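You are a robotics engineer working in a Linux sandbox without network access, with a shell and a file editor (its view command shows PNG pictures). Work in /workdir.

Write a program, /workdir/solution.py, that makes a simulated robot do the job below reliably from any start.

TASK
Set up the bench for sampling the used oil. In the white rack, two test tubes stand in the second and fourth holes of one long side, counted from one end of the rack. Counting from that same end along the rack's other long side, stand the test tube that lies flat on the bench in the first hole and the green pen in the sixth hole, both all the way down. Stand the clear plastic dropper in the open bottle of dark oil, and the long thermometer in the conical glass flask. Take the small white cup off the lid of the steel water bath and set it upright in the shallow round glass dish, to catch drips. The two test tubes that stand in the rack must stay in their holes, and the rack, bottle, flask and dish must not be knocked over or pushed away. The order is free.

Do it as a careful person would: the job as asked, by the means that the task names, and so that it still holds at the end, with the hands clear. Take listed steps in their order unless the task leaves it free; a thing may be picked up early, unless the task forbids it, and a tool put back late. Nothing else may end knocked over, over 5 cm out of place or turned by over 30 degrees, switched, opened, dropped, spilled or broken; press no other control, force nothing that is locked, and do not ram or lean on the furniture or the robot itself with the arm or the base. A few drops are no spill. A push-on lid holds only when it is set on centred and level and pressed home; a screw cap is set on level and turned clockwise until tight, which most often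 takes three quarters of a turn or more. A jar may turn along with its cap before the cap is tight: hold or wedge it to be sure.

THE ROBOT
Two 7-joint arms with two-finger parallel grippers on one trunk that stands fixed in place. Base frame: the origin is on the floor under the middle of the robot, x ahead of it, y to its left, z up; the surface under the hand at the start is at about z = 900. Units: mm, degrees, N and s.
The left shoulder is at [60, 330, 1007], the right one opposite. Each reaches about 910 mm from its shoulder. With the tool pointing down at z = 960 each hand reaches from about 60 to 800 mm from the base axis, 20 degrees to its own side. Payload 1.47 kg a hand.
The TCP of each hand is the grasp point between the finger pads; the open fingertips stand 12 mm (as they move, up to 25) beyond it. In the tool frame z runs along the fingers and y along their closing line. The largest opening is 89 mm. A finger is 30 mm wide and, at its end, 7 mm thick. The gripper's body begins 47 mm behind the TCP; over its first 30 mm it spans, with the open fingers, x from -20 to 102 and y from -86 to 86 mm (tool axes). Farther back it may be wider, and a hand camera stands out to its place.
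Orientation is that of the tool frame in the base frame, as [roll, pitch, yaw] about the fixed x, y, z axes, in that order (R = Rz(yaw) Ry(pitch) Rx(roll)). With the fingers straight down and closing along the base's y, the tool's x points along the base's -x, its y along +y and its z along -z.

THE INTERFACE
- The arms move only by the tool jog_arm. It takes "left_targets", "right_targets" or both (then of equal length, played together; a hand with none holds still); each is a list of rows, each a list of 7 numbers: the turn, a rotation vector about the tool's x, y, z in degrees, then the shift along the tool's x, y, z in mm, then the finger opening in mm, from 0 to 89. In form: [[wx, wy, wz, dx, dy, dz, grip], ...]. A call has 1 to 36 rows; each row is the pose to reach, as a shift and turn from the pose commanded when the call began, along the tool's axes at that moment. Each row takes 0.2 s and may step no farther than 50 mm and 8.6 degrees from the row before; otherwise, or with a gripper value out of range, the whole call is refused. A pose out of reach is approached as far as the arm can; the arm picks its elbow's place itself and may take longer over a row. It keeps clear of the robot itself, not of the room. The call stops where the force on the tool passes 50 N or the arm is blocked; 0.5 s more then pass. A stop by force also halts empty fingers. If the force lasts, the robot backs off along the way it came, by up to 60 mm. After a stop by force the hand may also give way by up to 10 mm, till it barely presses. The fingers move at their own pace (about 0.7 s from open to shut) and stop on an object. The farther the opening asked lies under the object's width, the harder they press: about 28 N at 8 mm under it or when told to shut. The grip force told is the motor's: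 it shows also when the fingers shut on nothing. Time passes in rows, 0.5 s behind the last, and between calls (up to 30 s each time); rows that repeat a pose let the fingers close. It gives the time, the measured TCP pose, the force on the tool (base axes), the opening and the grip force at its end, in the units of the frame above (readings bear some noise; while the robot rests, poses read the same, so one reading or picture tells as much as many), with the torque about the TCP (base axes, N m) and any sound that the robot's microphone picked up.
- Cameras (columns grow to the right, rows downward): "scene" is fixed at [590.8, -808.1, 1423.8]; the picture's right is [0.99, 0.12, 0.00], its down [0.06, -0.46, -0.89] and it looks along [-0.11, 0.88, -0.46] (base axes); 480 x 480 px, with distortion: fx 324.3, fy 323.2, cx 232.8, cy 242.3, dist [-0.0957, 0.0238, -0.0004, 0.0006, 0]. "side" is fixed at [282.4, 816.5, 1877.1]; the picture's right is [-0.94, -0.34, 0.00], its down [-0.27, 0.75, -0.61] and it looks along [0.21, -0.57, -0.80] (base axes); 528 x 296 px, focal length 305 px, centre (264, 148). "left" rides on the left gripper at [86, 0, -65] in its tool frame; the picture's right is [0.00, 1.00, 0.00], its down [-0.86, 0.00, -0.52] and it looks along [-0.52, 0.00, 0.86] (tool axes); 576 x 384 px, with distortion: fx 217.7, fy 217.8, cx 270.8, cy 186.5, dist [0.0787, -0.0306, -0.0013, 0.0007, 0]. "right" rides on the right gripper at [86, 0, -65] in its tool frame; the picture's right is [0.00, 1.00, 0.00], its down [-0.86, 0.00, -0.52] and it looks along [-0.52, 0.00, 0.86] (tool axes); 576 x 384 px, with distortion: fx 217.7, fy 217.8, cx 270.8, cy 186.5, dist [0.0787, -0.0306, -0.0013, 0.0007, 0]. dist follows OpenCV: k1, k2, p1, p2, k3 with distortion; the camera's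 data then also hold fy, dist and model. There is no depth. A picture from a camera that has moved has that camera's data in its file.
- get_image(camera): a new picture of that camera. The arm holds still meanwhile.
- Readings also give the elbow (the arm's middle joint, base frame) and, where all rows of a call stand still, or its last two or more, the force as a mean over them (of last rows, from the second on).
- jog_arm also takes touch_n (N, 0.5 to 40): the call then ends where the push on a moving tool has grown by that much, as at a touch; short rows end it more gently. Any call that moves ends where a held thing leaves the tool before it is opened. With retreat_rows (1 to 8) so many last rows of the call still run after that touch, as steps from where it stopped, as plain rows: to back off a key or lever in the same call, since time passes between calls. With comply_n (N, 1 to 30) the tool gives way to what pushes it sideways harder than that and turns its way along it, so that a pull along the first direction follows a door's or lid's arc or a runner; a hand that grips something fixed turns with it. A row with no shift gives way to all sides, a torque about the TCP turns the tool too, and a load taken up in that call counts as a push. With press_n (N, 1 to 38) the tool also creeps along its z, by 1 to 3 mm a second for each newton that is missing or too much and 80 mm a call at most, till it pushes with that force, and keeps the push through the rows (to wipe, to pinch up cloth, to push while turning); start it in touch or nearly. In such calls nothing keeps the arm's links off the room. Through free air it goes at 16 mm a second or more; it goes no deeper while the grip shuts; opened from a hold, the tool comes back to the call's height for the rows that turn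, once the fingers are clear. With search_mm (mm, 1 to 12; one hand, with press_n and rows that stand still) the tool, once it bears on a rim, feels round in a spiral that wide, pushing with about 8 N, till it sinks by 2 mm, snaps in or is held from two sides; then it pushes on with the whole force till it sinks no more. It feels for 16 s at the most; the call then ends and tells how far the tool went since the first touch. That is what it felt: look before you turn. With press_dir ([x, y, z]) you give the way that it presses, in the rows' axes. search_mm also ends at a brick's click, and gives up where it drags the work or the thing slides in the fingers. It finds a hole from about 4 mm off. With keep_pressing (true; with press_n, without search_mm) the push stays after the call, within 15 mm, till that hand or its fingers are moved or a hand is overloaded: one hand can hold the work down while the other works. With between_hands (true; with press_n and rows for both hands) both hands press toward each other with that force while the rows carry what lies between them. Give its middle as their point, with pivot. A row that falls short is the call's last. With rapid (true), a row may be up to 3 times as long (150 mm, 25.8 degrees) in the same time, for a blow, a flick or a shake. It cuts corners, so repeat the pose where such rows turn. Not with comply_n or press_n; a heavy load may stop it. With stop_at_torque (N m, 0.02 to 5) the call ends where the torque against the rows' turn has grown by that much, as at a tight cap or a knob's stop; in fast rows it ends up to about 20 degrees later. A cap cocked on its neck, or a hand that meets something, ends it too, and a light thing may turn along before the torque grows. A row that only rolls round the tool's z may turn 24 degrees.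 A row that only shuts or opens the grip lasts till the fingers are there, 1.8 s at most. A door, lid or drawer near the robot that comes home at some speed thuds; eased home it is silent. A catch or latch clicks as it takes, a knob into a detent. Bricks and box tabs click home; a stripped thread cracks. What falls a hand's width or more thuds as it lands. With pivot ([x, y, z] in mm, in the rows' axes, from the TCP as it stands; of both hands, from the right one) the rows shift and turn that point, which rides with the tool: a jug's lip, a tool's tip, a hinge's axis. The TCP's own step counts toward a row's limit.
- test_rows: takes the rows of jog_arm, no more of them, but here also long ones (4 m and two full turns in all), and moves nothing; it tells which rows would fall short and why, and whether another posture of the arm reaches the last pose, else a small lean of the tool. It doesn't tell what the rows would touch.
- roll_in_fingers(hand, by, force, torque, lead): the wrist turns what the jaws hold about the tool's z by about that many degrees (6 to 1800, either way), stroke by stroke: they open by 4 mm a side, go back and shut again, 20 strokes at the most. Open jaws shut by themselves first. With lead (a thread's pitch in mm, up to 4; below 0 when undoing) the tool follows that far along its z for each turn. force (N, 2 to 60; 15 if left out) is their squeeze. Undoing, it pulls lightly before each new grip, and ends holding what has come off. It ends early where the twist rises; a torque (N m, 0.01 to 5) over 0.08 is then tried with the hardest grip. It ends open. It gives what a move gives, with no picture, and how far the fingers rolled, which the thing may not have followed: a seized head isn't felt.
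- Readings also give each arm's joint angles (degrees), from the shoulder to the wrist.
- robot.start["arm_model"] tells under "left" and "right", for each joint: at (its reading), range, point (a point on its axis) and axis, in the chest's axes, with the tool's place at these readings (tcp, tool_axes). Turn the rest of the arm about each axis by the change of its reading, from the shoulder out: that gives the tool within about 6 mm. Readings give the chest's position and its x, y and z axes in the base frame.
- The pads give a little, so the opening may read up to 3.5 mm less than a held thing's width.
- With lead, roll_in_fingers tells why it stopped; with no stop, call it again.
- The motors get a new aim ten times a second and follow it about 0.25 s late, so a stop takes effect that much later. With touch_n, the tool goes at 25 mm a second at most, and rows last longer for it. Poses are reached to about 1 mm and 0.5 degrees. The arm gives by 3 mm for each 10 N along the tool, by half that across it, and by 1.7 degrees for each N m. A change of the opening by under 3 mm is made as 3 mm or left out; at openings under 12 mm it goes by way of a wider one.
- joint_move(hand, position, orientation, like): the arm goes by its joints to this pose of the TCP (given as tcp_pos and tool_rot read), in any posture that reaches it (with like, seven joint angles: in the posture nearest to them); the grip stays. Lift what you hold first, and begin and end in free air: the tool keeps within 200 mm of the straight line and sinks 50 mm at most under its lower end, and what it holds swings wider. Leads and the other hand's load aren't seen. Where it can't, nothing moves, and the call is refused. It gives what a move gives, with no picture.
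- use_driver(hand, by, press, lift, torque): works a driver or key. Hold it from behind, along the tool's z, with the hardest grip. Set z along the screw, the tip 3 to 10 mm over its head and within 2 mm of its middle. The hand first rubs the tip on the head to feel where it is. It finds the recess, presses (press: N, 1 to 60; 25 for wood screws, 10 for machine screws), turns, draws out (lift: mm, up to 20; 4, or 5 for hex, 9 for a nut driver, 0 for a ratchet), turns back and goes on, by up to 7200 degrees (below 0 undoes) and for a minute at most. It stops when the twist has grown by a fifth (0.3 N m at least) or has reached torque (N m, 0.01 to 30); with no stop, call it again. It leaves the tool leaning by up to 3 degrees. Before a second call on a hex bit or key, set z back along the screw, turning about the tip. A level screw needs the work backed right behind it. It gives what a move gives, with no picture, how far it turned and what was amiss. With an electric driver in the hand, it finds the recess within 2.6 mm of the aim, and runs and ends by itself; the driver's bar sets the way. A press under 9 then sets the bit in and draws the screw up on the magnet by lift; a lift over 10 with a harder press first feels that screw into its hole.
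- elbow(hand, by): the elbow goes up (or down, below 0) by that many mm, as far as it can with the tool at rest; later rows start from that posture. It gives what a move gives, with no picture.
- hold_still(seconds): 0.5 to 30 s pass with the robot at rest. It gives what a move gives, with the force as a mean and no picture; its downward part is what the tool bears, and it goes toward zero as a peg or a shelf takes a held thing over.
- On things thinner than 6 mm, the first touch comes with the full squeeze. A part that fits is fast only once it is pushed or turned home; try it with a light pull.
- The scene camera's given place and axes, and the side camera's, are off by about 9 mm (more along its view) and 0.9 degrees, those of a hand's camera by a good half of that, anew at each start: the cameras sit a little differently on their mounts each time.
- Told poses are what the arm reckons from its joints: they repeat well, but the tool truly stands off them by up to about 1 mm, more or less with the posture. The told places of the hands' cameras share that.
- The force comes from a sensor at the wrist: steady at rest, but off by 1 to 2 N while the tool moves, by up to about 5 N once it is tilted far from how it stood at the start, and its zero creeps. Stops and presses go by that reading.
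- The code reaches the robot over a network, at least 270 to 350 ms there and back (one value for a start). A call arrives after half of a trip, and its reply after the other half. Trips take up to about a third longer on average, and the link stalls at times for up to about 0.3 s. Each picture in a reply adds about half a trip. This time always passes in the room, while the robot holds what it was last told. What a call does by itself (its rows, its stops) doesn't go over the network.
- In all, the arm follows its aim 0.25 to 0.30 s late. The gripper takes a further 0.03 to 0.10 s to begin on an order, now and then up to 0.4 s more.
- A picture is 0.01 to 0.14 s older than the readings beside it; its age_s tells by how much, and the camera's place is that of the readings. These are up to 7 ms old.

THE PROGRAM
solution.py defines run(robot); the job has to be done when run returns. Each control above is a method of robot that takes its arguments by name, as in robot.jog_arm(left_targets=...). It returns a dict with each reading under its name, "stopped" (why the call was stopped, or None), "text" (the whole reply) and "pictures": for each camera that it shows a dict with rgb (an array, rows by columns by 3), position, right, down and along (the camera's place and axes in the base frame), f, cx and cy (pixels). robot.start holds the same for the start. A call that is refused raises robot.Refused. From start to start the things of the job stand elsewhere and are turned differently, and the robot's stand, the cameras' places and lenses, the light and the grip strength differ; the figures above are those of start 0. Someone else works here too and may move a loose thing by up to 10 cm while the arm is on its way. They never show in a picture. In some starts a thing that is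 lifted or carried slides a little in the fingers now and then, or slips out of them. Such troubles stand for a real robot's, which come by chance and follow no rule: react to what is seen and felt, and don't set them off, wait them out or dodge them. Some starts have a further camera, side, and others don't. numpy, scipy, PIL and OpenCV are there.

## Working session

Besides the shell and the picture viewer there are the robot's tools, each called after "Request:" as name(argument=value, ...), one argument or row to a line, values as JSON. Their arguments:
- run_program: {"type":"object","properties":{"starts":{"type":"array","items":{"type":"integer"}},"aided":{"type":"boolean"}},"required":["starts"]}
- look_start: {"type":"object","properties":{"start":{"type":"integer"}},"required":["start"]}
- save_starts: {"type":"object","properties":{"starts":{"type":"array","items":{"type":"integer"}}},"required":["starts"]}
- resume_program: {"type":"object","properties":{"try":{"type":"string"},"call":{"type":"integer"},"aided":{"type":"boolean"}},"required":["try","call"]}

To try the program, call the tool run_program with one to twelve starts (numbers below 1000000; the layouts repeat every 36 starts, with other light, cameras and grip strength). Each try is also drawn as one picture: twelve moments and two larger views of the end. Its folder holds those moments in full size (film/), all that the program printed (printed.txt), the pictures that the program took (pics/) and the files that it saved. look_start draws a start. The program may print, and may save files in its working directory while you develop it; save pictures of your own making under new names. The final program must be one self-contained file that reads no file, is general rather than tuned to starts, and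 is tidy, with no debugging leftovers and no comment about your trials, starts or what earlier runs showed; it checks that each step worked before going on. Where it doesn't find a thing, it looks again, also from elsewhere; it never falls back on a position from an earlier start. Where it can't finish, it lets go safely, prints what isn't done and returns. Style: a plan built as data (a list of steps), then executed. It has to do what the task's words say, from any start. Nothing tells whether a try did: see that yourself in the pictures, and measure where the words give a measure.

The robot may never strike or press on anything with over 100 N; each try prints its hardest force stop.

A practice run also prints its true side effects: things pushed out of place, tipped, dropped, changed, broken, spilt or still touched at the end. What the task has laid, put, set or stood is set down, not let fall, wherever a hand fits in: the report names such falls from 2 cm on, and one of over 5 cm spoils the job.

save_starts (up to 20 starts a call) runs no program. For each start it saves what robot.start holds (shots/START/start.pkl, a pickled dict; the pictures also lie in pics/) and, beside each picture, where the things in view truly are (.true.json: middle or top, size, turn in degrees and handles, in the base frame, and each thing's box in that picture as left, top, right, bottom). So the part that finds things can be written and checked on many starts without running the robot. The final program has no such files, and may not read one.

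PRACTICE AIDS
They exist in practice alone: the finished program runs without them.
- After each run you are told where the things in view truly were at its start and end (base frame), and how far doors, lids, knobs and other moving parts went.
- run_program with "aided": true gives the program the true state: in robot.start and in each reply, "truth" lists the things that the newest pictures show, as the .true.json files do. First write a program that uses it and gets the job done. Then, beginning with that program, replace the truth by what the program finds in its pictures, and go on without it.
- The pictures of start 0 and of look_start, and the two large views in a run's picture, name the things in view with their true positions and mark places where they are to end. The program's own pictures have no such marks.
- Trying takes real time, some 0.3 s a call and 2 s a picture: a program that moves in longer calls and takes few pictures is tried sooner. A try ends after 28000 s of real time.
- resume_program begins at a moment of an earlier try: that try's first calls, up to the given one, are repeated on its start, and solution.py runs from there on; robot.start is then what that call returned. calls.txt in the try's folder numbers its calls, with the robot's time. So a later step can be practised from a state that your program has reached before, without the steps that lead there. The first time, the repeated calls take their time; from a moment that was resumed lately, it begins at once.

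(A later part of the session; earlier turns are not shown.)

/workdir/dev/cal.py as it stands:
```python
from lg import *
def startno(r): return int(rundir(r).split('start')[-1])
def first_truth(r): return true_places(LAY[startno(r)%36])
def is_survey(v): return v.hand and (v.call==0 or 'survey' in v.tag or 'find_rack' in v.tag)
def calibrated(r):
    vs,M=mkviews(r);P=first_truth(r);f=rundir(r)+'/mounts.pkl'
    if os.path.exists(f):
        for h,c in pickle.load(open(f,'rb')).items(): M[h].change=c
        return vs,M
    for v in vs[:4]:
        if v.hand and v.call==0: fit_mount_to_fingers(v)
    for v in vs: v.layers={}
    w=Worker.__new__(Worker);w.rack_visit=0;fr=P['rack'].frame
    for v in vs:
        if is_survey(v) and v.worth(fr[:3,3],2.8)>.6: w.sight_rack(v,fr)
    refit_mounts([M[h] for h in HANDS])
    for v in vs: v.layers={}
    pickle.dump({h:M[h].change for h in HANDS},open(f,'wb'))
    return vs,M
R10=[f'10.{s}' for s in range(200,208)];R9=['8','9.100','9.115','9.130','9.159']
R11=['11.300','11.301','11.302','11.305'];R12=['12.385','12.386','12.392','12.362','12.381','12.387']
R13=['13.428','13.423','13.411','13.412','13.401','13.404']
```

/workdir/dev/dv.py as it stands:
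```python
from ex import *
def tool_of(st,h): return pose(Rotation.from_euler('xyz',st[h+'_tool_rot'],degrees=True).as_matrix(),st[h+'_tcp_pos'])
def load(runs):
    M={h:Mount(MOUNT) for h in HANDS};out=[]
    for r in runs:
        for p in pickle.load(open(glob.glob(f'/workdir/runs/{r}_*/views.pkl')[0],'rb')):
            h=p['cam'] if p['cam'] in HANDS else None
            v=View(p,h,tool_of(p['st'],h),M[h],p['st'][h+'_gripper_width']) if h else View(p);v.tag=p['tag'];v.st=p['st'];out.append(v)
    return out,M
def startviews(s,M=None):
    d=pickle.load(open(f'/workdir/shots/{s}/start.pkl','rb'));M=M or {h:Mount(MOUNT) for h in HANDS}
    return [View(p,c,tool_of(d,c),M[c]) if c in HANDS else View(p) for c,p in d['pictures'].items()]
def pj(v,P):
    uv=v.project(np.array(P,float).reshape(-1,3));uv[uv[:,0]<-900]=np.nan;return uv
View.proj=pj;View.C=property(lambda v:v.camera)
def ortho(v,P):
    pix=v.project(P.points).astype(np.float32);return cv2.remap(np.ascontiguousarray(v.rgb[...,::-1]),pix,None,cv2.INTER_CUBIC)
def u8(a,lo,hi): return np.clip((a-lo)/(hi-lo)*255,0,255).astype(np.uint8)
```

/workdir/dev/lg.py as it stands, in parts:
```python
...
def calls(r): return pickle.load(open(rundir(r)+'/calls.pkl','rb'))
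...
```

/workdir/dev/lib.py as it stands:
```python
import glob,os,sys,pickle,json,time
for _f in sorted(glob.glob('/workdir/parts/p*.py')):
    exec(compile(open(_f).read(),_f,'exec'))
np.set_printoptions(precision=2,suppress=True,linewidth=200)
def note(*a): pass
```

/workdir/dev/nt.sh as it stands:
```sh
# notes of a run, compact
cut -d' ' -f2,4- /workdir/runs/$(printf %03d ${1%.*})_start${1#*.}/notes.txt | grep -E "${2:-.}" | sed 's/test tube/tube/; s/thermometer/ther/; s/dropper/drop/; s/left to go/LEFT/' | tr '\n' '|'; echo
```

```bash
cd /workdir; cp dev/stub.txt solution.py; cat dev/mv.py | head -30; python dev/mv.py 2>&1 | tail -20
```

```text
from lg import *
def moves(r):
    last={}
    for i,(n,k,rd,T,dt) in enumerate(calls(r)):
        if not T: continue
        for t in T:
            nm=t['name']
            if nm in('rk',) or (nm=='test tube'): continue
            c=np.array(t['centre'])
            if nm in last and np.linalg.norm(c-last[nm][0])>3 and abs(c[2]-last[nm][0][2])<3 and (c[2]<990 or nm.startswith('small')):
                held=any(rd.get(h+'_finger_force',0)>5 for h in HANDS)
                d={h:np.linalg.norm(np.array(rd[h+'_tcp_pos'])-last[nm][0]).round() for h in HANDS} if 'time' in rd and 'left_tcp_pos' in rd else None
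                if not held or (d and min(d.values())>150): print(r,'call',i+1,'(last seen',last[nm][2],')',n,nm,(c-last[nm][0]).round(),'yaw',round(t.get('yaw',0)-last[nm][1]),'t',rd.get('time'),d)
            last[nm]=(c,t.get('yaw',0),i+1)
if __name__=='__main__':
    for r in sys.argv[1:]: moves(r)
```

Request:
run_program(
  starts=[432,439,450,454,455,435,436,438],
  aided=true,
)

```text
start 432: the program ran to its end; ended at 676 s after 363 calls; force stops 0; side effects: none; picture: runs/016_start432/film.png
truly, at the start (base frame, mm): pen middle [522.0, -181.0, 905.0], turned -77.0 degrees; rk top [641.0, -69.0, 904.0], turned -87.0 degrees; dropper middle [408.0, -309.0, 907.0], turned -153.0 degrees; used engine oil bottle middle [613.0, -226.0, 966.0], turned -131.0 degrees; lab thermometer middle [463.0, -59.0, 905.0], turned -84.0 degrees; conical flask middle [877.0, -109.0, 972.0], turned 174.0 degrees; test tube middle [529.0, 165.0, 908.0], turned 103.0 degrees; rk top [633.0, 81.0, 904.0], turned -87.0 degrees; small white cup middle [570.0, 685.0, 1198.0], turned -90.0 degrees; petri dish middle [392.0, 487.0, 907.0], turned -115.0 degrees; test tube middle [664.0, 56.0, 979.0], turned 147.0 degrees; test tube middle [667.0, -4.0, 979.0], turned 147.0 degrees; warming bath return hose middle [673.0, 380.0, 1283.0]; test tube rack middle [653.0, 7.0, 937.0], turned -87.0 degrees; steel bath lid middle [565.0, 510.0, 1207.0], turned -90.0 degrees
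truly, at the end (base frame, mm): pen middle [634.0, -63.0, 974.0], turned -63.0 degrees; rk top [641.0, -68.0, 904.0], turned -87.0 degrees; dropper middle [612.0, -226.0, 981.0], turned -11.0 degrees; used engine oil bottle middle [613.0, -226.0, 966.0], turned -131.0 degrees; lab thermometer middle [887.0, -113.0, 1054.0], turned -24.0 degrees; conical flask middle [877.0, -109.0, 972.0], turned 174.0 degrees; test tube middle [629.0, 84.0, 979.0], turned 177.0 degrees; rk top [634.0, 82.0, 904.0], turned -87.0 degrees; small white cup middle [390.0, 486.0, 915.0], turned 146.0 degrees; petri dish middle [392.0, 487.0, 907.0], turned -115.0 degrees; test tube middle [664.0, 57.0, 979.0], turned 147.0 degrees; test tube middle [667.0, -3.0, 979.0], turned 146.0 degrees
truly, parts that move: centrifuge speed knob turns from 0 (shut) to 270 (open) degrees: 0 at the start, 0 to 0 on the way, 0 at the end; warming bath socket flap turns from 0 (shut) to 115 (open) degrees: 28.3 at the start, 28.3 to 28.3 on the way, 28.3 at the end; spare socket flap turns from 0 (shut) to 115 (open) degrees: -0 at the start, -0 to -0 on the way, -0 at the end; rotameter valve turns from 0 (shut) to 270 (open) degrees: 0 at the start, 0 to 0 on the way, 0 at the end; air pump knob turns from 0 (shut) to 270 (open) degrees: 0 at the start, 0 to 0 on the way, 0 at the end; centrifuge power button slides from 0 (shut) to 2 (open) mm: -0 at the start, -0 to -0 on the way, -0 at the end; centrifuge lid turns from 0 (shut) to 100 (open) degrees: -0 at the start, -0 to -0 on the way, -0 at the end; warming bath switch turns from -10 (shut) to 10 (open) degrees: 10 at the start, 10 to 10 on the way, 10 at the end
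312 v55 t577 STOP stopped in row 5 (right hand): the held thing left the tool; the commanded pose is now the measured one
312 v55 t577 SETBACK Dropped stopped in row 5 (right hand): the held thing left the tool; the commanded pose is now the measured one
real 1177 in calls 828

start 439: the program ran to its end; ended at 524 s after 278 calls; force stops 0; side effects: none; picture: runs/016_start439/film.png
truly, at the start (base frame, mm): pen middle [648.0, -206.0, 905.0], turned 111.0 degrees; rk top [902.0, -199.0, 904.0], turned -40.0 degrees; dropper middle [555.0, -172.0, 907.0], turned -107.0 degrees; used engine oil bottle middle [651.0, -340.0, 966.0], turned 135.0 degrees; lab thermometer middle [461.0, -239.0, 905.0], turned -88.0 degrees; conical flask middle [803.0, -331.0, 972.0], turned 116.0 degrees; test tube middle [640.0, 3.0, 908.0], turned -73.0 degrees; rk top [787.0, -102.0, 904.0], turned -40.0 degrees; small white cup middle [670.0, 635.0, 1198.0], turned -90.0 degrees; petri dish middle [545.0, 163.0, 907.0], turned 33.0 degrees; test tube middle [826.0, -97.0, 979.0], turned -166.0 degrees; test tube middle [872.0, -136.0, 979.0], turned -166.0 degrees; warming bath return hose middle [773.0, 330.0, 1283.0]
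truly, at the end (base frame, mm): pen middle [897.0, -197.0, 975.0], turned -33.0 degrees; rk top [902.0, -199.0, 904.0], turned -40.0 degrees; dropper middle [648.0, -339.0, 981.0], turned -23.0 degrees; used engine oil bottle middle [651.0, -340.0, 966.0], turned 135.0 degrees; lab thermometer middle [814.0, -331.0, 1054.0], turned -2.0 degrees; conical flask middle [803.0, -331.0, 972.0], turned 116.0 degrees; test tube middle [788.0, -100.0, 979.0], turned 37.0 degrees; rk top [787.0, -102.0, 904.0], turned -40.0 degrees; small white cup middle [541.0, 161.0, 915.0], turned -151.0 degrees; petri dish middle [545.0, 163.0, 907.0], turned 33.0 degrees; test tube middle [826.0, -97.0, 979.0], turned -166.0 degrees; test tube middle [872.0, -136.0, 979.0], turned -166.0 degrees
truly, parts that move: warming bath socket flap turns from 0 (shut) to 115 (open) degrees: 28.3 at the start, 28.3 to 28.3 on the way, 28.3 at the end; centrifuge lid turns from 0 (shut) to 100 (open) degrees: -0 at the start, -0 to -0 on the way, -0 at the end; centrifuge speed knob turns from 0 (shut) to 270 (open) degrees: 0 at the start, 0 to 0 on the way, 0 at the end; rotameter valve turns from 0 (shut) to 270 (open) degrees: 0 at the start, 0 to 0 on the way, 0 at the end; air pump knob turns from 0 (shut) to 270 (open) degrees: 0 at the start, 0 to 0 on the way, 0 at the end; centrifuge power button slides from 0 (shut) to 2 (open) mm: -0 at the start, -0 to -0 on the way, -0 at the end; upper boss thumb screw turns from 0 (shut) to 180 (open) degrees: -0 at the start, -0 to -0 on the way, -0 at the end; upper boss wing screw turns from 0 (shut) to 180 (open) degrees: 0 at the start, 0 to 0 on the way, 0 at the end
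real 875 in calls 580

start 450: the program ran to its end; ended at 800 s after 407 calls; force stops 0; side effects: thermometer was dropped, not set down; picture: runs/016_start450/film.png
truly, at the start (base frame, mm): pen middle [535.0, -335.0, 905.0], turned 90.0 degrees; rk top [616.0, -156.0, 904.0], turned -133.0 degrees; dropper middle [456.0, -398.0, 907.0], turned -110.0 degrees; used engine oil bottle middle [591.0, -384.0, 966.0], turned -103.0 degrees; lab thermometer middle [490.0, 24.0, 905.0], turned -105.0 degrees; conical flask middle [859.0, -235.0, 972.0], turned -106.0 degrees; test tube middle [396.0, -5.0, 908.0], turned -107.0 degrees; rk top [719.0, -46.0, 904.0], turned -133.0 degrees; small white cup middle [619.0, 635.0, 1198.0], turned -90.0 degrees; petri dish middle [417.0, 321.0, 907.0], turned -105.0 degrees; test tube middle [722.0, -85.0, 979.0], turned 101.0 degrees; test tube middle [681.0, -129.0, 979.0], turned 101.0 degrees; warming bath return hose middle [723.0, 330.0, 1283.0]; steel bath lid middle [615.0, 460.0, 1207.0], turned -90.0 degrees
truly, at the end (base frame, mm): pen middle [617.0, -161.0, 975.0], turned 119.0 degrees; rk top [616.0, -156.0, 904.0], turned -133.0 degrees; dropper middle [589.0, -381.0, 981.0], turned -34.0 degrees; used engine oil bottle middle [591.0, -384.0, 966.0], turned -103.0 degrees; lab thermometer middle [763.0, -314.0, 906.0], turned -29.0 degrees; conical flask middle [859.0, -234.0, 972.0], turned -106.0 degrees; test tube middle [720.0, -44.0, 979.0], turned 8.0 degrees; rk top [719.0, -46.0, 904.0], turned -133.0 degrees; small white cup middle [419.0, 319.0, 915.0], turned -77.0 degrees; petri dish middle [417.0, 321.0, 907.0], turned -105.0 degrees; test tube middle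 [722.0, -85.0, 979.0], turned 101.0 degrees; test tube middle [681.0, -129.0, 979.0], turned 98.0 degrees
truly, parts that move: warming bath switch turns from -10 (shut) to 10 (open) degrees: 10 at the start, 10 to 10 on the way, 10 at the end; warming bath temperature knob turns from 0 (shut) to 270 (open) degrees: 98 at the start, 98 to 98 on the way, 98 at the end; rotameter valve turns from 0 (shut) to 270 (open) degrees: 0 at the start, 0 to 0 on the way, 0 at the end; air pump knob turns from 0 (shut) to 270 (open) degrees: 0 at the start, 0 to 0 on the way, 0 at the end; centrifuge speed knob turns from 0 (shut) to 270 (open) degrees: 0 at the start, 0 to 0 on the way, 0 at the end; centrifuge power button slides from 0 (shut) to 2 (open) mm: -0 at the start, -0 to -0 on the way, -0 at the end; centrifuge lid turns from 0 (shut) to 100 (open) degrees: -0 at the start, -0 to -0 on the way, -0 at the end; warming bath socket flap turns from 0 (shut) to 115 (open) degrees: 28.3 at the start, 28.3 to 28.3 on the way, 28.3 at the end
260 v49 t500 STOP stopped (right hand): the held thing left the tool; the commanded pose is now the measured one
271 v52 t526 SETBACK Dropped the thermometer has left the fingers
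346 v69 t674 SETBACK Missing the thermometer is not to be seen
402 v82 t780 SETBACK Missing the thermometer is not to be seen
Not done: the thermometer in the flask (the thermometer is not to be seen).
real 1333 in calls 917

start 454: the program ran to its end; ended at 610 s after 319 calls; force stops 0; side effects: none; picture: runs/016_start454/film.png
truly, at the start (base frame, mm): pen middle [728.0, -44.0, 905.0], turned 173.0 degrees; rk top [771.0, 54.0, 904.0], turned -76.0 degrees; dropper middle [460.0, -171.0, 907.0], turned -145.0 degrees; used engine oil bottle middle [718.0, -131.0, 966.0], turned -18.0 degrees; lab thermometer middle [431.0, 46.0, 905.0], turned 92.0 degrees; conical flask middle [950.0, -232.0, 972.0], turned -108.0 degrees; test tube middle [507.0, 206.0, 908.0], turned 71.0 degrees; rk top [736.0, 200.0, 904.0], turned -76.0 degrees; small white cup middle [620.0, 685.0, 1198.0], turned -90.0 degrees; petri dish middle [436.0, 417.0, 907.0], turned -123.0 degrees; test tube middle [770.0, 181.0, 979.0], turned 158.0 degrees; test tube middle [784.0, 123.0, 979.0], turned 158.0 degrees
truly, at the end (base frame, mm): pen middle [763.0, 58.0, 975.0], turned -36.0 degrees; rk top [771.0, 54.0, 904.0], turned -76.0 degrees; dropper middle [717.0, -134.0, 981.0], turned 48.0 degrees; used engine oil bottle middle [718.0, -131.0, 966.0], turned -18.0 degrees; lab thermometer middle [939.0, -234.0, 1047.0], turned -174.0 degrees; conical flask middle [950.0, -232.0, 972.0], turned -108.0 degrees; test tube middle [735.0, 202.0, 979.0], turned 76.0 degrees; rk top [736.0, 200.0, 904.0], turned -76.0 degrees; small white cup middle [434.0, 418.0, 915.0], turned 148.0 degrees; petri dish middle [436.0, 417.0, 907.0], turned -123.0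 degrees; test tube middle [770.0, 181.0, 979.0], turned 158.0 degrees; test tube middle [784.0, 123.0, 979.0], turned 158.0 degrees
truly, parts that move: rotameter valve turns from 0 (shut) to 270 (open) degrees: 0 at the start, 0 to 0 on the way, 0 at the end; air pump knob turns from 0 (shut) to 270 (open) degrees: 0 at the start, 0 to 0 on the way, 0 at the end; warming bath socket flap turns from 0 (shut) to 115 (open) degrees: 28.3 at the start, 28.3 to 28.3 on the way, 28.3 at the end; centrifuge lid turns from 0 (shut) to 100 (open) degrees: -0 at the start, -0 to -0 on the way, -0 at the end; centrifuge speed knob turns from 0 (shut) to 270 (open) degrees: 0 at the start, 0 to 0 on the way, 0 at the end; centrifuge power button slides from 0 (shut) to 2 (open) mm: -0 at the start, -0 to -0 on the way, -0 at the end; warming bath switch turns from -10 (shut) to 10 (open) degrees: 10 at the start, 10 to 10 on the way, 10 at the end; warming bath temperature knob turns from 0 (shut) to 270 (open) degrees: 98 at the start, 98 to 98 on the way, 98 at the end
real 1056 in calls 707

start 455: the program ran to its end; ended at 550 s after 292 calls; force stops 0; side effects: none; picture: runs/016_start455/film.png
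truly, at the start (base frame, mm): pen middle [389.0, -124.0, 905.0], turned -96.0 degrees; rk top [686.0, -95.0, 904.0], turned -97.0 degrees; dropper middle [584.0, -32.0, 907.0], turned -133.0 degrees; used engine oil bottle middle [643.0, -262.0, 966.0], turned 155.0 degrees; lab thermometer middle [446.0, -56.0, 905.0], turned 92.0 degrees; conical flask middle [935.0, -218.0, 972.0], turned 68.0 degrees; test tube middle [569.0, 129.0, 908.0], turned -41.0 degrees; rk top [705.0, 55.0, 904.0], turned -97.0 degrees; small white cup middle [620.0, 685.0, 1198.0], turned -90.0 degrees; petri dish middle [426.0, 455.0, 907.0], turned 83.0 degrees; test tube middle [730.0, 24.0, 979.0], turned 137.0 degrees; test tube middle [722.0, -35.0, 979.0], turned 137.0 degrees; warming bath return hose middle [723.0, 380.0, 1283.0]
truly, at the end (base frame, mm): pen middle [679.0, -94.0, 974.0], turned -14.0 degrees; rk top [686.0, -95.0, 904.0], turned -97.0 degrees; dropper middle [640.0, -260.0, 981.0], turned -24.0 degrees; used engine oil bottle middle [643.0, -262.0, 966.0], turned 155.0 degrees; lab thermometer middle [925.0, -215.0, 1047.0], turned 169.0 degrees; conical flask middle [935.0, -218.0, 972.0], turned 68.0 degrees; test tube middle [699.0, 53.0, 978.0], turned -171.0 degrees; rk top [705.0, 55.0, 904.0], turned -97.0 degrees; small white cup middle [425.0, 455.0, 915.0], turned 149.0 degrees; petri dish middle [426.0, 455.0, 907.0], turned 83.0 degrees; test tube middle [730.0, 24.0, 979.0], turned 137.0 degrees; test tube middle [722.0, -35.0, 979.0], turned 137.0 degrees
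truly, parts that move: warming bath switch turns from -10 (shut) to 10 (open) degrees: 10 at the start, 10 to 10 on the way, 10 at the end; rotameter valve turns from 0 (shut) to 270 (open) degrees: 0 at the start, 0 to 0 on the way, 0 at the end; air pump knob turns from 0 (shut) to 270 (open) degrees: 0 at the start, 0 to 0 on the way, 0 at the end; warming bath socket flap turns from 0 (shut) to 115 (open) degrees: 28.3 at the start, 28.3 to 28.3 on the way, 28.3 at the end; centrifuge speed knob turns from 0 (shut) to 270 (open) degrees: 0 at the start, 0 to 0 on the way, 0 at the end; centrifuge lid turns from 0 (shut) to 100 (open) degrees: -0 at the start, -0 to -0 on the way, -0 at the end; centrifuge power button slides from 0 (shut) to 2 (open) mm: -0 at the start, -0 to -0 on the way, -0 at the end; warming bath temperature knob turns from 0 (shut) to 270 (open) degrees: 98 at the start, 98 to 98 on the way, 98 at the end
real 998 in calls 643

start 435: the program ran to its end; ended at 636 s after 343 calls; force stops 0; side effects: none; picture: runs/016_start435/film.png
truly, at the start (base frame, mm): pen middle [564.0, -157.0, 905.0], turned 117.0 degrees; rk top [687.0, -174.0, 904.0], turned -150.0 degrees; dropper middle [402.0, -141.0, 907.0], turned -17.0 degrees; used engine oil bottle middle [608.0, -403.0, 966.0], turned -100.0 degrees; lab thermometer middle [369.0, -337.0, 905.0], turned 78.0 degrees; conical flask middle [843.0, -363.0, 972.0], turned -136.0 degrees; test tube middle [490.0, -20.0, 908.0], turned 137.0 degrees; rk top [817.0, -98.0, 904.0], turned -150.0 degrees; small white cup middle [569.0, 585.0, 1198.0], turned -90.0 degrees; petri dish middle [427.0, 144.0, 907.0], turned -72.0 degrees; test tube middle [809.0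, -137.0, 979.0], turned 84.0 degrees; test tube middle [756.0, -167.0, 979.0], turned 84.0 degrees; warming bath return hose middle [673.0, 280.0, 1283.0]; steel bath lid middle [565.0, 410.0, 1207.0], turned -90.0 degrees; warming bath cord middle [892.0, 67.0, 1148.0]
truly, at the end (base frame, mm): pen middle [680.0, -171.0, 975.0], turned 21.0 degrees; rk top [687.0, -174.0, 904.0], turned -150.0 degrees; dropper middle [606.0, -402.0, 981.0], turned -14.0 degrees; used engine oil bottle middle [608.0, -403.0, 966.0], turned -100.0 degrees; lab thermometer middle [853.0, -366.0, 1047.0], turned -11.0 degrees; conical flask middle [843.0, -363.0, 972.0], turned -136.0 degrees; test tube middle [813.0, -95.0, 979.0], turned 160.0 degrees; rk top [818.0, -98.0, 904.0], turned -150.0 degrees; small white cup middle [421.0, 145.0, 915.0], turned -123.0 degrees; petri dish middle [427.0, 144.0, 907.0], turned -72.0 degrees; test tube middle [809.0, -137.0, 979.0], turned 84.0 degrees; test tube middle [757.0, -167.0, 979.0], turned 84.0 degrees
truly, parts that move: warming bath socket flap turns from 0 (shut) to 115 (open) degrees: 28.3 at the start, 28.3 to 28.3 on the way, 28.3 at the end; warming bath switch turns from -10 (shut) to 10 (open) degrees: 10 at the start, 10 to 10 on the way, 10 at the end; rotameter valve turns from 0 (shut) to 270 (open) degrees: 0 at the start, 0 to 0 on the way, 0 at the end; centrifuge speed knob turns from 0 (shut) to 270 (open) degrees: 0 at the start, 0 to 0 on the way, 0 at the end; centrifuge lid turns from 0 (shut) to 100 (open) degrees: -0 at the start, -0 to -0 on the way, -0 at the end; centrifuge power button slides from 0 (shut) to 2 (open) mm: -0 at the start, -0 to -0 on the way, -0 at the end; upper boss thumb screw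 turns from 0 (shut) to 180 (open) degrees: -0 at the start, -0 to -0 on the way, -0 at the end; centre boss thumb screw turns from 0 (shut) to 180 (open) degrees: -0 at the start, -0 to -0 on the way, -0 at the end
real 1060 in calls 752

start 436: the program ran to its end; ended at 507 s after 278 calls; force stops 0; side effects: none; picture: runs/016_start436/film.png
truly, at the start (base frame, mm): pen middle [566.0, -175.0, 905.0], turned -77.0 degrees; rk top [679.0, -198.0, 904.0], turned -81.0 degrees; dropper middle [451.0, -408.0, 907.0], turned -22.0 degrees; used engine oil bottle middle [464.0, -264.0, 966.0], turned -95.0 degrees; lab thermometer middle [351.0, -30.0, 905.0], turned -102.0 degrees; conical flask middle [809.0, -242.0, 972.0], turned -64.0 degrees; test tube middle [538.0, -38.0, 908.0], turned -32.0 degrees; rk top [657.0, -49.0, 904.0], turned -81.0 degrees; small white cup middle [570.0, 585.0, 1198.0], turned -90.0 degrees; petri dish middle [360.0, 411.0, 907.0], turned 87.0 degrees; test tube middle [690.0, -71.0, 979.0], turned 153.0 degrees; test tube middle [699.0, -131.0, 979.0], turned 153.0 degrees; warming bath return hose middle [673.0, 280.0, 1283.0]; steel bath lid middle [565.0, 410.0, 1207.0], turned -90.0 degrees
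truly, at the end (base frame, mm): pen middle [673.0, -193.0, 974.0], turned -36.0 degrees; rk top [679.0, -198.0, 904.0], turned -81.0 degrees; dropper middle [462.0, -266.0, 981.0], turned 76.0 degrees; used engine oil bottle middle [464.0, -264.0, 966.0], turned -95.0 degrees; lab thermometer middle [820.0, -244.0, 1053.0], turned -11.0 degrees; conical flask middle [809.0, -242.0, 972.0], turned -64.0 degrees; test tube middle [652.0, -47.0, 979.0], turned 152.0 degrees; rk top [657.0, -49.0, 904.0], turned -81.0 degrees; small white cup middle [358.0, 413.0, 915.0], turned 134.0 degrees; petri dish middle [360.0, 411.0, 907.0], turned 87.0 degrees; test tube middle [690.0, -71.0, 979.0], turned 153.0 degrees; test tube middle [699.0, -131.0, 979.0], turned 153.0 degrees; air pump knob middle [418.0, 753.0, 1004.0], turned to 0.0 degrees (shut 0.0, open 270.0)
truly, parts that move: rotameter valve turns from 0 (shut) to 270 (open) degrees: 0 at the start, 0 to 0 on the way, 0 at the end; centrifuge speed knob turns from 0 (shut) to 270 (open) degrees: 0 at the start, 0 to 0 on the way, 0 at the end; centrifuge lid turns from 0 (shut) to 100 (open) degrees: -0 at the start, -0 to -0 on the way, -0 at the end; centrifuge power button slides from 0 (shut) to 2 (open) mm: -0 at the start, -0 to -0 on the way, -0 at the end; warming bath socket flap turns from 0 (shut) to 115 (open) degrees: 28.3 at the start, 28.3 to 28.3 on the way, 28.3 at the end; upper boss wing screw turns from 0 (shut) to 180 (open) degrees: 0 at the start, 0 to 0 on the way, 0 at the end; warming bath switch turns from -10 (shut) to 10 (open) degrees: 10 at the start, 10 to 10 on the way, 10 at the end; warming bath temperature knob turns from 0 (shut) to 270 (open) degrees: 98 at the start, 98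 to 98 on the way, 98 at the end
real 825 in calls 556

start 438: the program ran to its end; ended at 452 s after 257 calls; force stops 0; side effects: none; picture: runs/016_start438/film.png
truly, at the start (base frame, mm): pen middle [401.0, -312.0, 905.0], turned -115.0 degrees; rk top [710.0, -79.0, 904.0], turned -145.0 degrees; dropper middle [565.0, -98.0, 907.0], turned -11.0 degrees; used engine oil bottle middle [563.0, -289.0, 966.0], turned 56.0 degrees; lab thermometer middle [450.0, -33.0, 905.0], turned -87.0 degrees; conical flask middle [713.0, -276.0, 972.0], turned 99.0 degrees; test tube middle [549.0, -3.0, 908.0], turned -133.0 degrees; rk top [834.0, 7.0, 904.0], turned -145.0 degrees; small white cup middle [620.0, 685.0, 1198.0], turned -90.0 degrees; petri dish middle [523.0, 248.0, 907.0], turned -19.0 degrees; test tube middle [828.0, -32.0, 979.0], turned 89.0 degrees; test tube middle [779.0, -66.0, 979.0], turned 89.0 degrees
truly, at the end (base frame, mm): pen middle [702.0, -75.0, 975.0], turned -14.0 degrees; rk top [710.0, -79.0, 904.0], turned -145.0 degrees; dropper middle [563.0, -286.0, 981.0], turned -93.0 degrees; used engine oil bottle middle [563.0, -289.0, 966.0], turned 56.0 degrees; lab thermometer middle [716.0, -266.0, 1054.0], turned 73.0 degrees; conical flask middle [713.0, -276.0, 972.0], turned 99.0 degrees; test tube middle [835.0, 9.0, 979.0], turned 12.0 degrees; rk top [834.0, 7.0, 904.0], turned -145.0 degrees; small white cup middle [521.0, 248.0, 915.0], turned -120.0 degrees; petri dish middle [523.0, 248.0, 907.0], turned -19.0 degrees; test tube middle [828.0, -32.0, 979.0], turned 89.0 degrees; test tube middle [779.0, -66.0, 979.0], turned 89.0 degrees
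truly, parts that move: warming bath socket flap turns from 0 (shut) to 115 (open) degrees: 28.3 at the start, 28.3 to 28.3 on the way, 28.3 at the end; rotameter valve turns from 0 (shut) to 270 (open) degrees: 0 at the start, 0 to 0 on the way, 0 at the end; air pump knob turns from 0 (shut) to 270 (open) degrees: 0 at the start, 0 to 0 on the way, 0 at the end; centrifuge speed knob turns from 0 (shut) to 270 (open) degrees: 0 at the start, 0 to 0 on the way, 0 at the end; centrifuge power button slides from 0 (shut) to 2 (open) mm: -0 at the start, -0 to -0 on the way, -0 at the end; centrifuge lid turns from 0 (shut) to 100 (open) degrees: -0 at the start, -0 to -0 on the way, -0 at the end; spare socket flap turns from 0 (shut) to 115 (open) degrees: -0 at the start, -0 to -0 on the way, -0 at the end; upper boss thumb screw turns from 0 (shut) to 180 (open) degrees: -0 at the start, -0 to -0 on the way, -0 at the end
real 793 in calls 499
```

```bash
cd /workdir; cd dev; tail -32 ../runs/016_start450/notes.txt | cut -c1-150; cat lg.py; cat sv.py
```

```text
201 v40 t392 left to go dropper 0.00 -2.9
206 v41 t399 in place dropper 0.61
215 v42 t413 cup e1.1 0.38 1.0
215 v42 t413 cup left 45
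219 v43 t420 stands cup e0.9 0.72
221 v44 t422 stands cup e1.2 0.70
224 v44 t428 grip cup 0.18 0.28 29.3
231 v45 t440 stands dish e0.5 0.74 1.2
234 v46 t445 over dish 0.00 0.10
236 v46 t451 left to go cup -1.1
241 v47 t460 in place cup 0.66
241 v47 t460 grasp thermometer 17.8 right g195 p12
250 v48 t480 lies thermometer e-0,0.2,0d 0.85
252 v49 t484 lies thermometer e-0,0.2,0d 0.82
255 v49 t489 grip thermometer -1.1 10.8
260 v49 t500 STOP stopped (right hand): the held thing left the tool; the commanded pose is now the measured one
263 v50 t503 stands flask e1.8 0.46 1.8
267 v51 t509 over flask 0.00 0.03
271 v52 t526 SETBACK Dropped the thermometer has left the fingers
290 v54 t557 thermometer e-1,0.0,-167d 0.06 0.05
336 v66 t627 thermometer e-1,-0.0,177d 0.16 0.13
340 v67 t642 close thermometer e-1,-0.0,177d 0.17 0.08 e-1,-0.0,32d 0.09 0.08
340 v67 t642 thermometer e-1,-0.0,177d 0.17 0.08
342 v68 t656 close thermometer e-1,-0.0,0d 0.24 0.15 e-1,-0.0,0d 0.41 0.21
342 v68 t656 thermometer e-1,-0.0,0d 0.41 0.21
346 v69 t674 close thermometer e-1,-0.0,0d 0.26 0.09 e-1,0.0,-150d 0.25 0.12
346 v69 t674 thermometer e-1,-0.0,0d 0.26 0.09
346 v69 t674 SETBACK Missing the thermometer is not to be seen
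398 v81 t764 thermometer e-1,0.0,-149d 0.16 0.13
402 v82 t780 close thermometer e-1,0.0,-149d 0.16 0.13 e-1,0.0,-147d 0.01 0.01
402 v82 t780 thermometer e-1,0.0,-149d 0.16 0.13
402 v82 t780 SETBACK Missing the thermometer is not to be seen
from truthy import *
def rundir(r):
    a,_,b=str(r).partition('.');return sorted(glob.glob(f'/workdir/runs/{int(a):03d}_start{b or "*"}'))[0]
def calls(r): return pickle.load(open(rundir(r)+'/calls.pkl','rb'))
def logs(r): return pickle.load(open(rundir(r)+'/views.pkl','rb'))
def mkviews(r,M=None):
    M=M or {h:Mount(MOUNT) for h in HANDS};out=[]
    for l in logs(r):
        v=View(l['picture'],l['hand'],l['tool'],M.get(l['hand']),l['opening'],l['load']);v.tag=l['tag'];v.truth=l['truth'];v.call=l['call'];out.append(v)
    return out,M
def sheet(vs,idx,cols=3,k=1,out='a.png'):
    ims=[]
    for i in idx:
        im=big(vs[i],k);cv2.putText(im,f"{i} {vs[i].hand} {vs[i].tag[-30:]}",(3,14),0,.45,(0,0,255));ims.append(im)
    cv2.imwrite(out,grid(ims,cols))
def inhand(r):
    """pose of the things near a hand, in its tool frame, call by call"""
    for i,(n,k,rd,T,dt) in enumerate(calls(r)):
        if 'time' not in rd or not T or n=='get_image': continue
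        for h in HANDS:
            if rd[h+'_finger_force']<5: continue
            I=np.linalg.inv(tool_of(rd,h))
            for t in T:
                nm=NAMES.get(t['name'],t['name'])
                if nm in RODS:
                    rod=true_rod(nm,t).moved(I);s=-(rod.foot-[0,0,20])@rod.axis
                    if np.linalg.norm(rod.at(np.clip(s,0,RODS[nm].length))-[0,0,20])<25: yield i+1,n,h,nm,rod,rd
                elif nm=='cup' and np.linalg.norm(apply(I,t['centre']))<50: yield i+1,n,h,nm,Rod(apply(I,t['centre']),np.array([0,0,t['tilt']])),rd
if __name__=='__main__':
    if sys.argv[1]=='hand':
        for i,n,h,nm,rod,rd in inhand(sys.argv[2]): print(i,n[:3],h[0],nm[:4],rod.foot.round(),round(np.degrees(np.arctan2(rod.axis[2],rod.axis[0]))) if nm!='cup' else rod.axis[2],rd[h+'_gripper_width'],rd[h+'_finger_force'])
    if sys.argv[1]=='list':
        print([(i,l['hand'],l['tag'].split()[-2:]) for i,l in enumerate(logs(sys.argv[2]))])
    if sys.argv[1]=='show': sheet(mkviews(sys.argv[2])[0],eval(sys.argv[3]),int(sys.argv[4]),float(sys.argv[5]))
# show views: sv.py "[(run,idx),...]" cols scale
from cal import *
ims=[];cache={}
for r,i in eval(sys.argv[1]):
    if r not in cache: cache[r]=logs(r)
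    l=cache[r][i];k=float(sys.argv[3]);im=cv2.resize(np.ascontiguousarray(l['picture']['rgb'][...,::-1]),None,fx=k,fy=k,interpolation=cv2.INTER_AREA);cv2.putText(im,f'{r} v{i} {l["hand"]}',(3,12),0,.4,(0,0,255));ims.append(im)
cv2.imwrite('a.png',grid(ims,int(sys.argv[2])))
```

```bash
cd /workdir/dev; for s in 432 439 454 455 435 436 438; do echo "== $s"; bash nt.sh 16.$s 'missed|STOP|SETB|refus|LEFT|left to|close|shift|in place|over'; done; python mv.py 16.432 16.439 16.450 16.454 16.455 16.435 16.436 16.438
```

```text
== 432
v17 shift tube 35.4 left g75 p-20 cf|v21 shift tube 35.2 left g75 p-20 cf|v27 over rack 0.00 0.02|v28 LEFT tube 0.00 65.6|v29 LEFT tube 6.0 63.6|v30 LEFT tube 12.0 -4.8|v31 in place tube 0.21|v35 over rack 0.06 0.09|v36 LEFT pen 0.00 -3.4|v37 in place pen 0.53|v45 over bottle 0.00 0.00|v46 LEFT drop 0.00 0.62|v47 in place drop 0.38|v52 over dish 0.00 0.16|v52 LEFT cup -2.3|v53 in place cup 0.68|v55 STOP stopped in row 5 (right hand): the held thing left the tool; the commanded pose is now the measured one|v55 SETBACK Dropped stopped in row 5 (right hand): the held thing left the tool; the commanded pose is now the measured one|v61 over flask 0.20 0.20|v62 LEFT ther 0.00 0.54|v63 in place ther 0.53|
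== 439
v20 over rack 0.00 0.04|v21 LEFT tube 0.00 -1.0|v22 in place tube 0.35|v22 shift pen 33.8 right g71 p0 cf|v28 over rack 0.06 0.06|v29 LEFT pen 0.00 -3.3|v30 in place pen 0.62|v34 over bottle 0.00 0.00|v35 LEFT drop 0.00 -3.5|v36 in place drop 0.39|v38 close cup e4.3 0.18 1.0 e4.4 0.39 1.0|v42 over dish 0.00 0.07|v42 LEFT cup -4.4|v43 in place cup 0.71|v47 over flask 0.00 0.00|v48 LEFT ther 0.00 2.7|v49 in place ther 0.76|
== 454
v18 shift tube 43.9 right g75 p-20|v24 over rack 0.00 0.01|v25 LEFT tube 0.00 -0.60|v26 in place tube 0.46|v26 shift pen 34.6 right g43 p-20|v32 over rack 0.00 0.06|v33 LEFT pen 0.00 -0.80|v34 in place pen 0.62|v38 over bottle 0.00 0.00|v39 LEFT drop 0.00 -3.0|v40 in place drop 0.24|v45 over dish 0.00 0.13|v45 LEFT cup -1.2|v46 in place cup 0.60|v50 over flask 0.13 0.16|v51 LEFT ther 0.00 0.38|v52 in place ther 0.59|
== 455
v23 over rack 0.00 0.02|v24 LEFT tube 0.00 -0.80|v25 in place tube 0.13|v26 in place tube 0.26|v30 over rack 0.03 0.03|v31 LEFT pen 0.00 -2.7|v32 in place pen 0.44|v32 shift drop 32.9 right g78 p0|v38 over bottle 0.00 0.00|v39 LEFT drop 0.00 -2.5|v40 in place drop 0.37|v45 over dish 0.00 0.11|v45 LEFT cup -1.7|v46 in place cup 0.53|v50 over flask 0.19 0.19|v51 LEFT ther 0.00 5.7|v52 in place ther 0.58|
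== 435
v22 over rack 0.00 0.03|v23 LEFT tube 0.00 65.3|v24 LEFT tube 6.0 61.9|v25 LEFT tube 12.0 -4.8|v26 in place tube 0.22|v30 shift pen 24.5 right g71 p0 cf|v36 over rack 0.01 0.03|v37 LEFT pen 0.00 -3.1|v38 in place pen 0.61|v42 over bottle 0.00 0.00|v43 LEFT drop 0.00 -2.6|v44 in place drop 0.32|v51 over dish 0.73 0.73|v51 LEFT cup -1.3|v52 in place cup 0.69|v56 over flask 0.17 0.17|v57 LEFT ther 0.00 0.84|v58 in place ther 0.69|
== 436
v21 over rack 0.00 0.06|v22 LEFT tube 0.00 -1.0|v23 in place tube 0.27|v27 over rack 0.02 0.02|v28 LEFT pen 0.00 -2.8|v29 in place pen 0.58|v33 over bottle 0.00 0.03|v34 LEFT drop 0.00 -3.0|v35 in place drop 0.38|v42 over dish 0.52 0.52|v42 LEFT cup -1.7|v43 in place cup 0.66|v47 over flask 0.23 0.23|v48 LEFT ther 0.00 1.5|v49 in place ther 0.67|
== 438
v22 over rack 0.09 0.13|v23 LEFT tube 0.00 -0.85|v24 in place tube 0.26|v28 over rack 0.02 0.03|v29 LEFT pen 0.00 -2.5|v30 in place pen 0.48|v34 over bottle 0.10 0.10|v35 LEFT drop 0.00 -2.8|v36 in place drop 0.33|v41 over dish 0.00 0.08|v41 LEFT cup -1.5|v42 in place cup 0.64|v46 over flask 0.00 0.00|v47 LEFT ther 0.00 0.00|v48 in place ther 0.49|
16.432 call 202 (last seen 201 ) jog_arm pen [-6.  4. -1.] yaw 68 t 388.7 {'left': np.float64(148.0), 'right': np.float64(805.0)}
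16.432 call 218 (last seen 217 ) jog_arm dropper [ 50. -22.   0.] yaw -3 t 417.5 {'left': np.float64(1039.0), 'right': np.float64(76.0)}
16.432 call 259 (last seen 258 ) jog_arm dropper [-4. -2. -1.] yaw 56 t 489.1 {'left': np.float64(1036.0), 'right': np.float64(147.0)}
16.439 call 157 (last seen 156 ) jog_arm pen [1. 4. 0.] yaw -6 t 307.1 {'left': np.float64(1080.0), 'right': np.float64(51.0)}
16.439 call 158 (last seen 157 ) jog_arm pen [-5. -2.  0.] yaw 72 t 309.6 {'left': np.float64(1077.0), 'right': np.float64(136.0)}
16.450 call 169 (last seen 168 ) jog_arm pen [ 2. -4.  0.] yaw 5 t 326.4 {'left': np.float64(840.0), 'right': np.float64(46.0)}
16.450 call 227 (last seen 226 ) joint_move small white cup [ -59. -147.   -1.] yaw -16 t 434.6 {'left': np.float64(171.0), 'right': np.float64(1001.0)}
16.450 call 262 (last seen 259 ) joint_move lid [-12. -22.   0.] yaw 3 t 503.1 {'left': np.float64(1154.0), 'right': np.float64(258.0)}
16.454 call 197 (last seen 196 ) jog_arm pen [-4.  3.  0.] yaw -188 t 370.1 {'left': np.float64(815.0), 'right': np.float64(46.0)}
16.455 call 149 (last seen 148 ) jog_arm pen [-7.  2. -1.] yaw -8 t 270.2 {'left': np.float64(46.0), 'right': np.float64(731.0)}
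16.435 call 142 (last seen 141 ) jog_arm pen [ -4. -40.   0.] yaw -2 t 263.6 {'left': np.float64(953.0), 'right': np.float64(65.0)}
16.435 call 143 (last seen 142 ) get_image pen [ -4. -42.   0.] yaw -1 t None None
16.435 call 144 (last seen 143 ) jog_arm pen [-1. -9.  0.] yaw 0 t 266.3 {'left': np.float64(1016.0), 'right': np.float64(194.0)}
16.436 call 138 (last seen 137 ) jog_arm pen [-6.  1.  0.] yaw -32 t 251.8 {'left': np.float64(1023.0), 'right': np.float64(45.0)}
16.436 call 139 (last seen 138 ) jog_arm pen [ 0.  5. -1.] yaw -32 t 254.3 {'left': np.float64(1019.0), 'right': np.float64(120.0)}
16.438 call 139 (last seen 138 ) jog_arm pen [-3.  4.  0.] yaw -26 t 247.9 {'left': np.float64(845.0), 'right': np.float64(46.0)}
16.438 call 140 (last seen 139 ) jog_arm pen [-4. -2.  0.] yaw 33 t 250.3 {'left': np.float64(841.0), 'right': np.float64(120.0)}
```

```bash
cd /workdir/dev; python sv.py "[('16.450',i) for i in (50,51,52,53,54,67,68,69,82)]" 3 0.8; python - <<'EOF'
from lg import *
for i,(n,k,rd,T,dt) in enumerate(calls('16.450')):
    if 254<=i+1<=272 and T:
        t=[t for t in T if 'therm' in t['name']]
        print(i+1,n,rd.get('time'),rd.get('right_tcp_pos'),rd.get('right_gripper_width'),t and (np.round(t[0]['centre']),t[0].get('yaw'),t[0].get('tilt')),str(rd.get('stopped'))[:50],rd.get('sound'))
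EOF
```

```text
254 jog_arm 487.5 [477.5, -24.7, 927.6] 30.5 (array([490.,  24., 905.]), -105.0, 0) stopped in row 5 (right hand): the force on the to None
255 jog_arm 489.2 [477.2, -23.5, 928.7] 10.8 (array([490.,  24., 906.]), -105.0, 0) None None
256 jog_arm 491.7 [473.9, -24.4, 1093.6] 10.8 (array([ 487.,   23., 1071.]), -105.0, 0) None None
257 joint_move 494.9 [528.4, -103.6, 1146.9] 10.8 (array([ 541.,  -61., 1116.]), -97.0, 22) None None
258 joint_move 496.5 [583.1, -165.8, 1206.5] 10.8 (array([ 597., -132., 1165.]), -90.0, 42) None None
259 joint_move 498.2 [635.0, -200.5, 1262.6] 10.8 (array([ 650., -178., 1214.]), -83.0, 61) None None
260 joint_move 499.7 [666.1, -204.1, 1288.9] 0.0 (array([ 763., -314.,  906.]), -29.0, 83) stopped (right hand): the held thing left the tool None
261 joint_move 501.7 [717.8, -233.4, 1336.1] 0.0 (array([ 763., -314.,  906.]), -29.0, 90) None None
262 joint_move 503.1 [756.1, -284.0, 1134.0] 0.0 (array([ 763., -314.,  906.]), -29.0, 90) None None
263 get_image None None None (array([ 763., -314.,  906.]), -29.0, 90) None None
264 joint_move 506.4 [788.5, -230.7, 1236.2] 0.0 (array([ 763., -314.,  906.]), -29.0, 90) None None
265 joint_move 507.7 [794.6, -184.0, 1343.8] 0.0 (array([ 763., -314.,  906.]), -29.0, 90) None None
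266 joint_move 509.1 [835.3, -240.7, 1279.8] 0.0 (array([ 763., -314.,  906.]), -29.0, 90) None None
267 get_image None None None (array([ 763., -314.,  906.]), -29.0, 90) None None
268 jog_arm 511.1 [834.2, -235.2, 1265.2] 0.0 (array([ 763., -314.,  906.]), -29.0, 90) None None
269 get_image None None None (array([ 763., -314.,  906.]), -29.0, 90) None None
270 jog_arm 520.5 [834.1, -237.1, 1158.2] 0.0 (array([ 763., -314.,  906.]), -29.0, 90) None None
271 jog_arm 526.3 [834.6, -237.9, 1084.4] 0.0 (array([ 763., -314.,  906.]), -29.0, 90) None None
272 hold_still 528.2 [834.6, -238.4, 1084.4] 0.0 (array([ 763., -314.,  906.]), -29.0, 90) None None
```

View /workdir/dev/a.png

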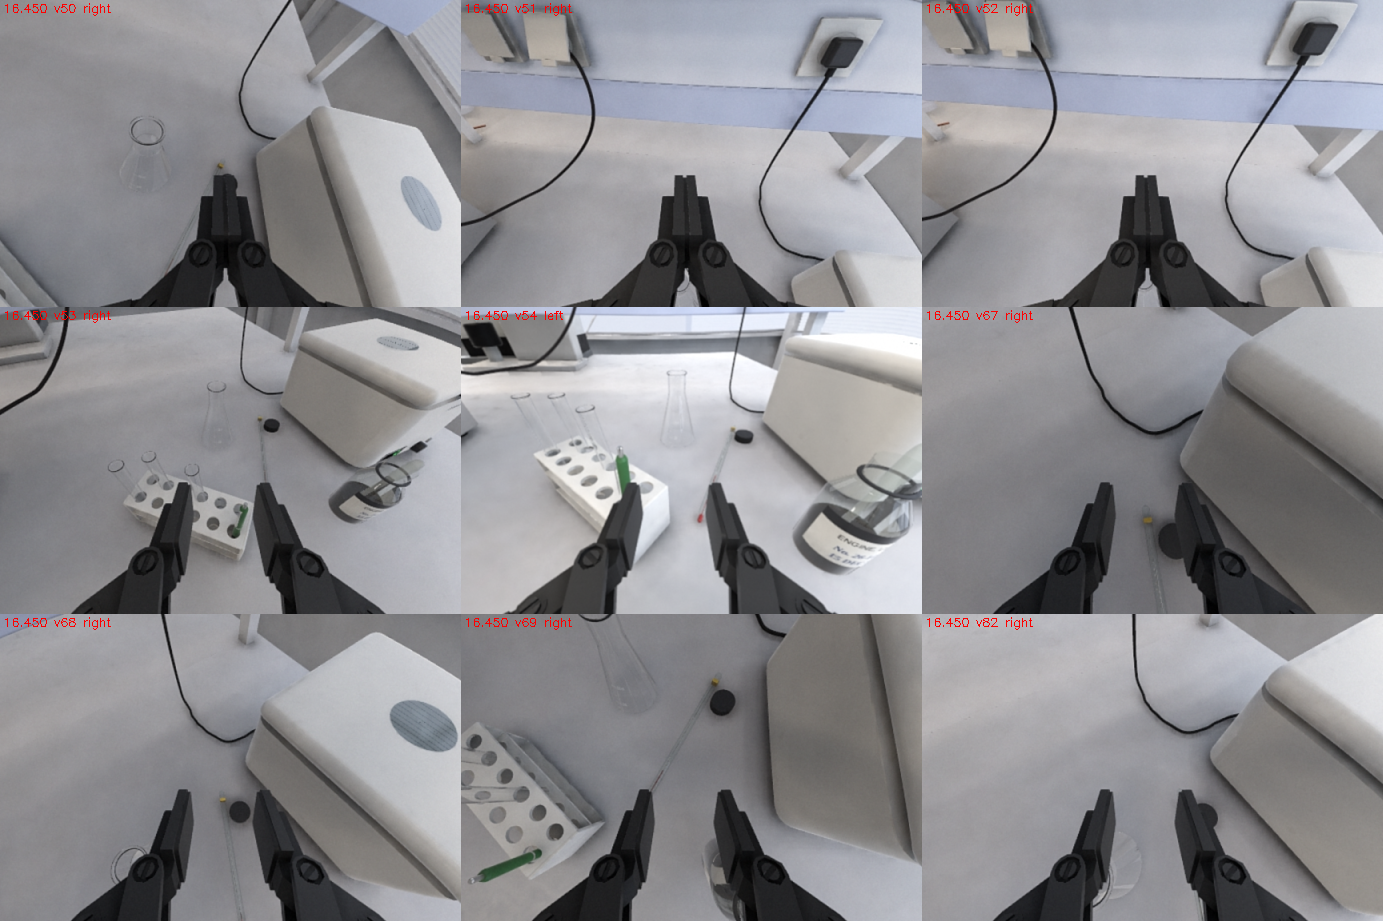

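```bash
cd /workdir/dev; cat truthy.py cal.py | head -90; cat u12.py
```

```text
from dv import *
NAMES={'pen':'pen','dropper':'dropper','lab thermometer':'thermometer','used engine oil bottle':'bottle','conical flask':'flask','petri dish':'dish','small white cup':'cup','test tube rack':'rack'}
def tdir(t):
    return heading(t['yaw'])*np.cos(np.radians(t['tilt']))+UP*np.sin(np.radians(t['tilt']))
def true_rod(name,t):
    d=tdir(t)*(1 if name in('test tube','thermometer') else -1)
    return Rod(np.array(t['centre'])-d*RODS[name].length/2,d)
def true_places(things,old=None):
    P=dict(old or {});rk=[np.array(t['top']) for t in things if t['name']=='rk'];st=[]
    for t in things:
        n=NAMES.get(t['name'])
        if t['name']=='test tube':
            if abs(t['tilt'])<45 : n='test tube'
            else: st.append(np.array(t['centre']))
        if n in RODS: P[n]=true_rod(n,t)
        elif n in VESSELS: P[n]=np.r_[t['centre'][:2],VESSELS[n].rim_z]
        elif n=='cup': P[n]=np.r_[t['centre'][:2],t['foot_top_z'][1]]
    if len(rk)==2 and len(st)>=2 and 'rack' not in P:
        mid=(rk[0]+rk[1])/2;u=unit(rk[1]-rk[0]);m=np.mean(st[:2],0)
        if (m-mid)@u>0: u=-u
        n=np.cross(UP,u);side=int(np.sign((m-mid)@n))
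        P['rack']=Rack(pose(turn(UP,bearing(u)),np.r_[(mid+16*side*n)[:2],HOLE_LEVEL]),side)
    return P
def true_bench(s):
    b=Bench(room_of(s));b.places=true_places(LAY[s%36]);b.unseen=[];return b
from lg import *
def startno(r): return int(rundir(r).split('start')[-1])
def first_truth(r): return true_places(LAY[startno(r)%36])
def is_survey(v): return v.hand and (v.call==0 or 'survey' in v.tag or 'find_rack' in v.tag)
def calibrated(r):
    vs,M=mkviews(r);P=first_truth(r);f=rundir(r)+'/mounts.pkl'
    if os.path.exists(f):
        for h,c in pickle.load(open(f,'rb')).items(): M[h].change=c
        return vs,M
    for v in vs[:4]:
        if v.hand and v.call==0: fit_mount_to_fingers(v)
    for v in vs: v.layers={}
    w=Worker.__new__(Worker);w.rack_visit=0;fr=P['rack'].frame
    for v in vs:
        if is_survey(v) and v.worth(fr[:3,3],2.8)>.6: w.sight_rack(v,fr)
    refit_mounts([M[h] for h in HANDS])
    for v in vs: v.layers={}
    pickle.dump({h:M[h].change for h in HANDS},open(f,'wb'))
    return vs,M
R10=[f'10.{s}' for s in range(200,208)];R9=['8','9.100','9.115','9.130','9.159']
R11=['11.300','11.301','11.302','11.305'];R12=['12.385','12.386','12.392','12.362','12.381','12.387']
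R13=['13.428','13.423','13.411','13.412','13.401','13.404']
from cal import *
import lib
r,name,upto=sys.argv[1],sys.argv[2],int(sys.argv[3])
vs,M=calibrated(r);T=first_truth(r);B=Bench(room_of(startno(r)));B.places.update({k:T[k] for k in T if k!=name and k!='cup'})
w=Worker.__new__(Worker);w.bench=B;sv=[v for v in vs[:upto+1] if v.hand]
F=[];_w=lib.weigh_rod
def wr(*a): F.append(_w(*a));return F[-1]
lib.weigh_rod=wr
rod,sc,ld=w.search(name,sv);L=RODS[name].length
for f in F: print(B.local(f[0].foot).round(),B.local(f[0].at(L)).round(),'%.2f %.2f'%f[1:])
print('true',B.local(T[name].foot).round(),B.local(T[name].at(L)).round(),_w(sv,name,T[name],B.screens_for(name))[1:])
ims=[]
for v in sorted(sv,key=lambda v:-v.worth(rod.at(L/2),4.)*v.sees(rod.at(L/2)))[:4]:
    im=np.ascontiguousarray(v.rgb[...,::-1]).copy()
    for p in v.project(rod.at(np.array([-10,L+10.]))): cv2.circle(im,(int(p[0]),int(p[1])),3,(0,0,255),1)
    cv2.putText(im,'%d %.2f'%(vs.index(v),fit_lying(v,name,rod,B.screens_for(name),True)[1]),(3,14),0,.5,(0,0,255));ims.append(im)
cv2.imwrite('a.png',grid(ims,2))
```

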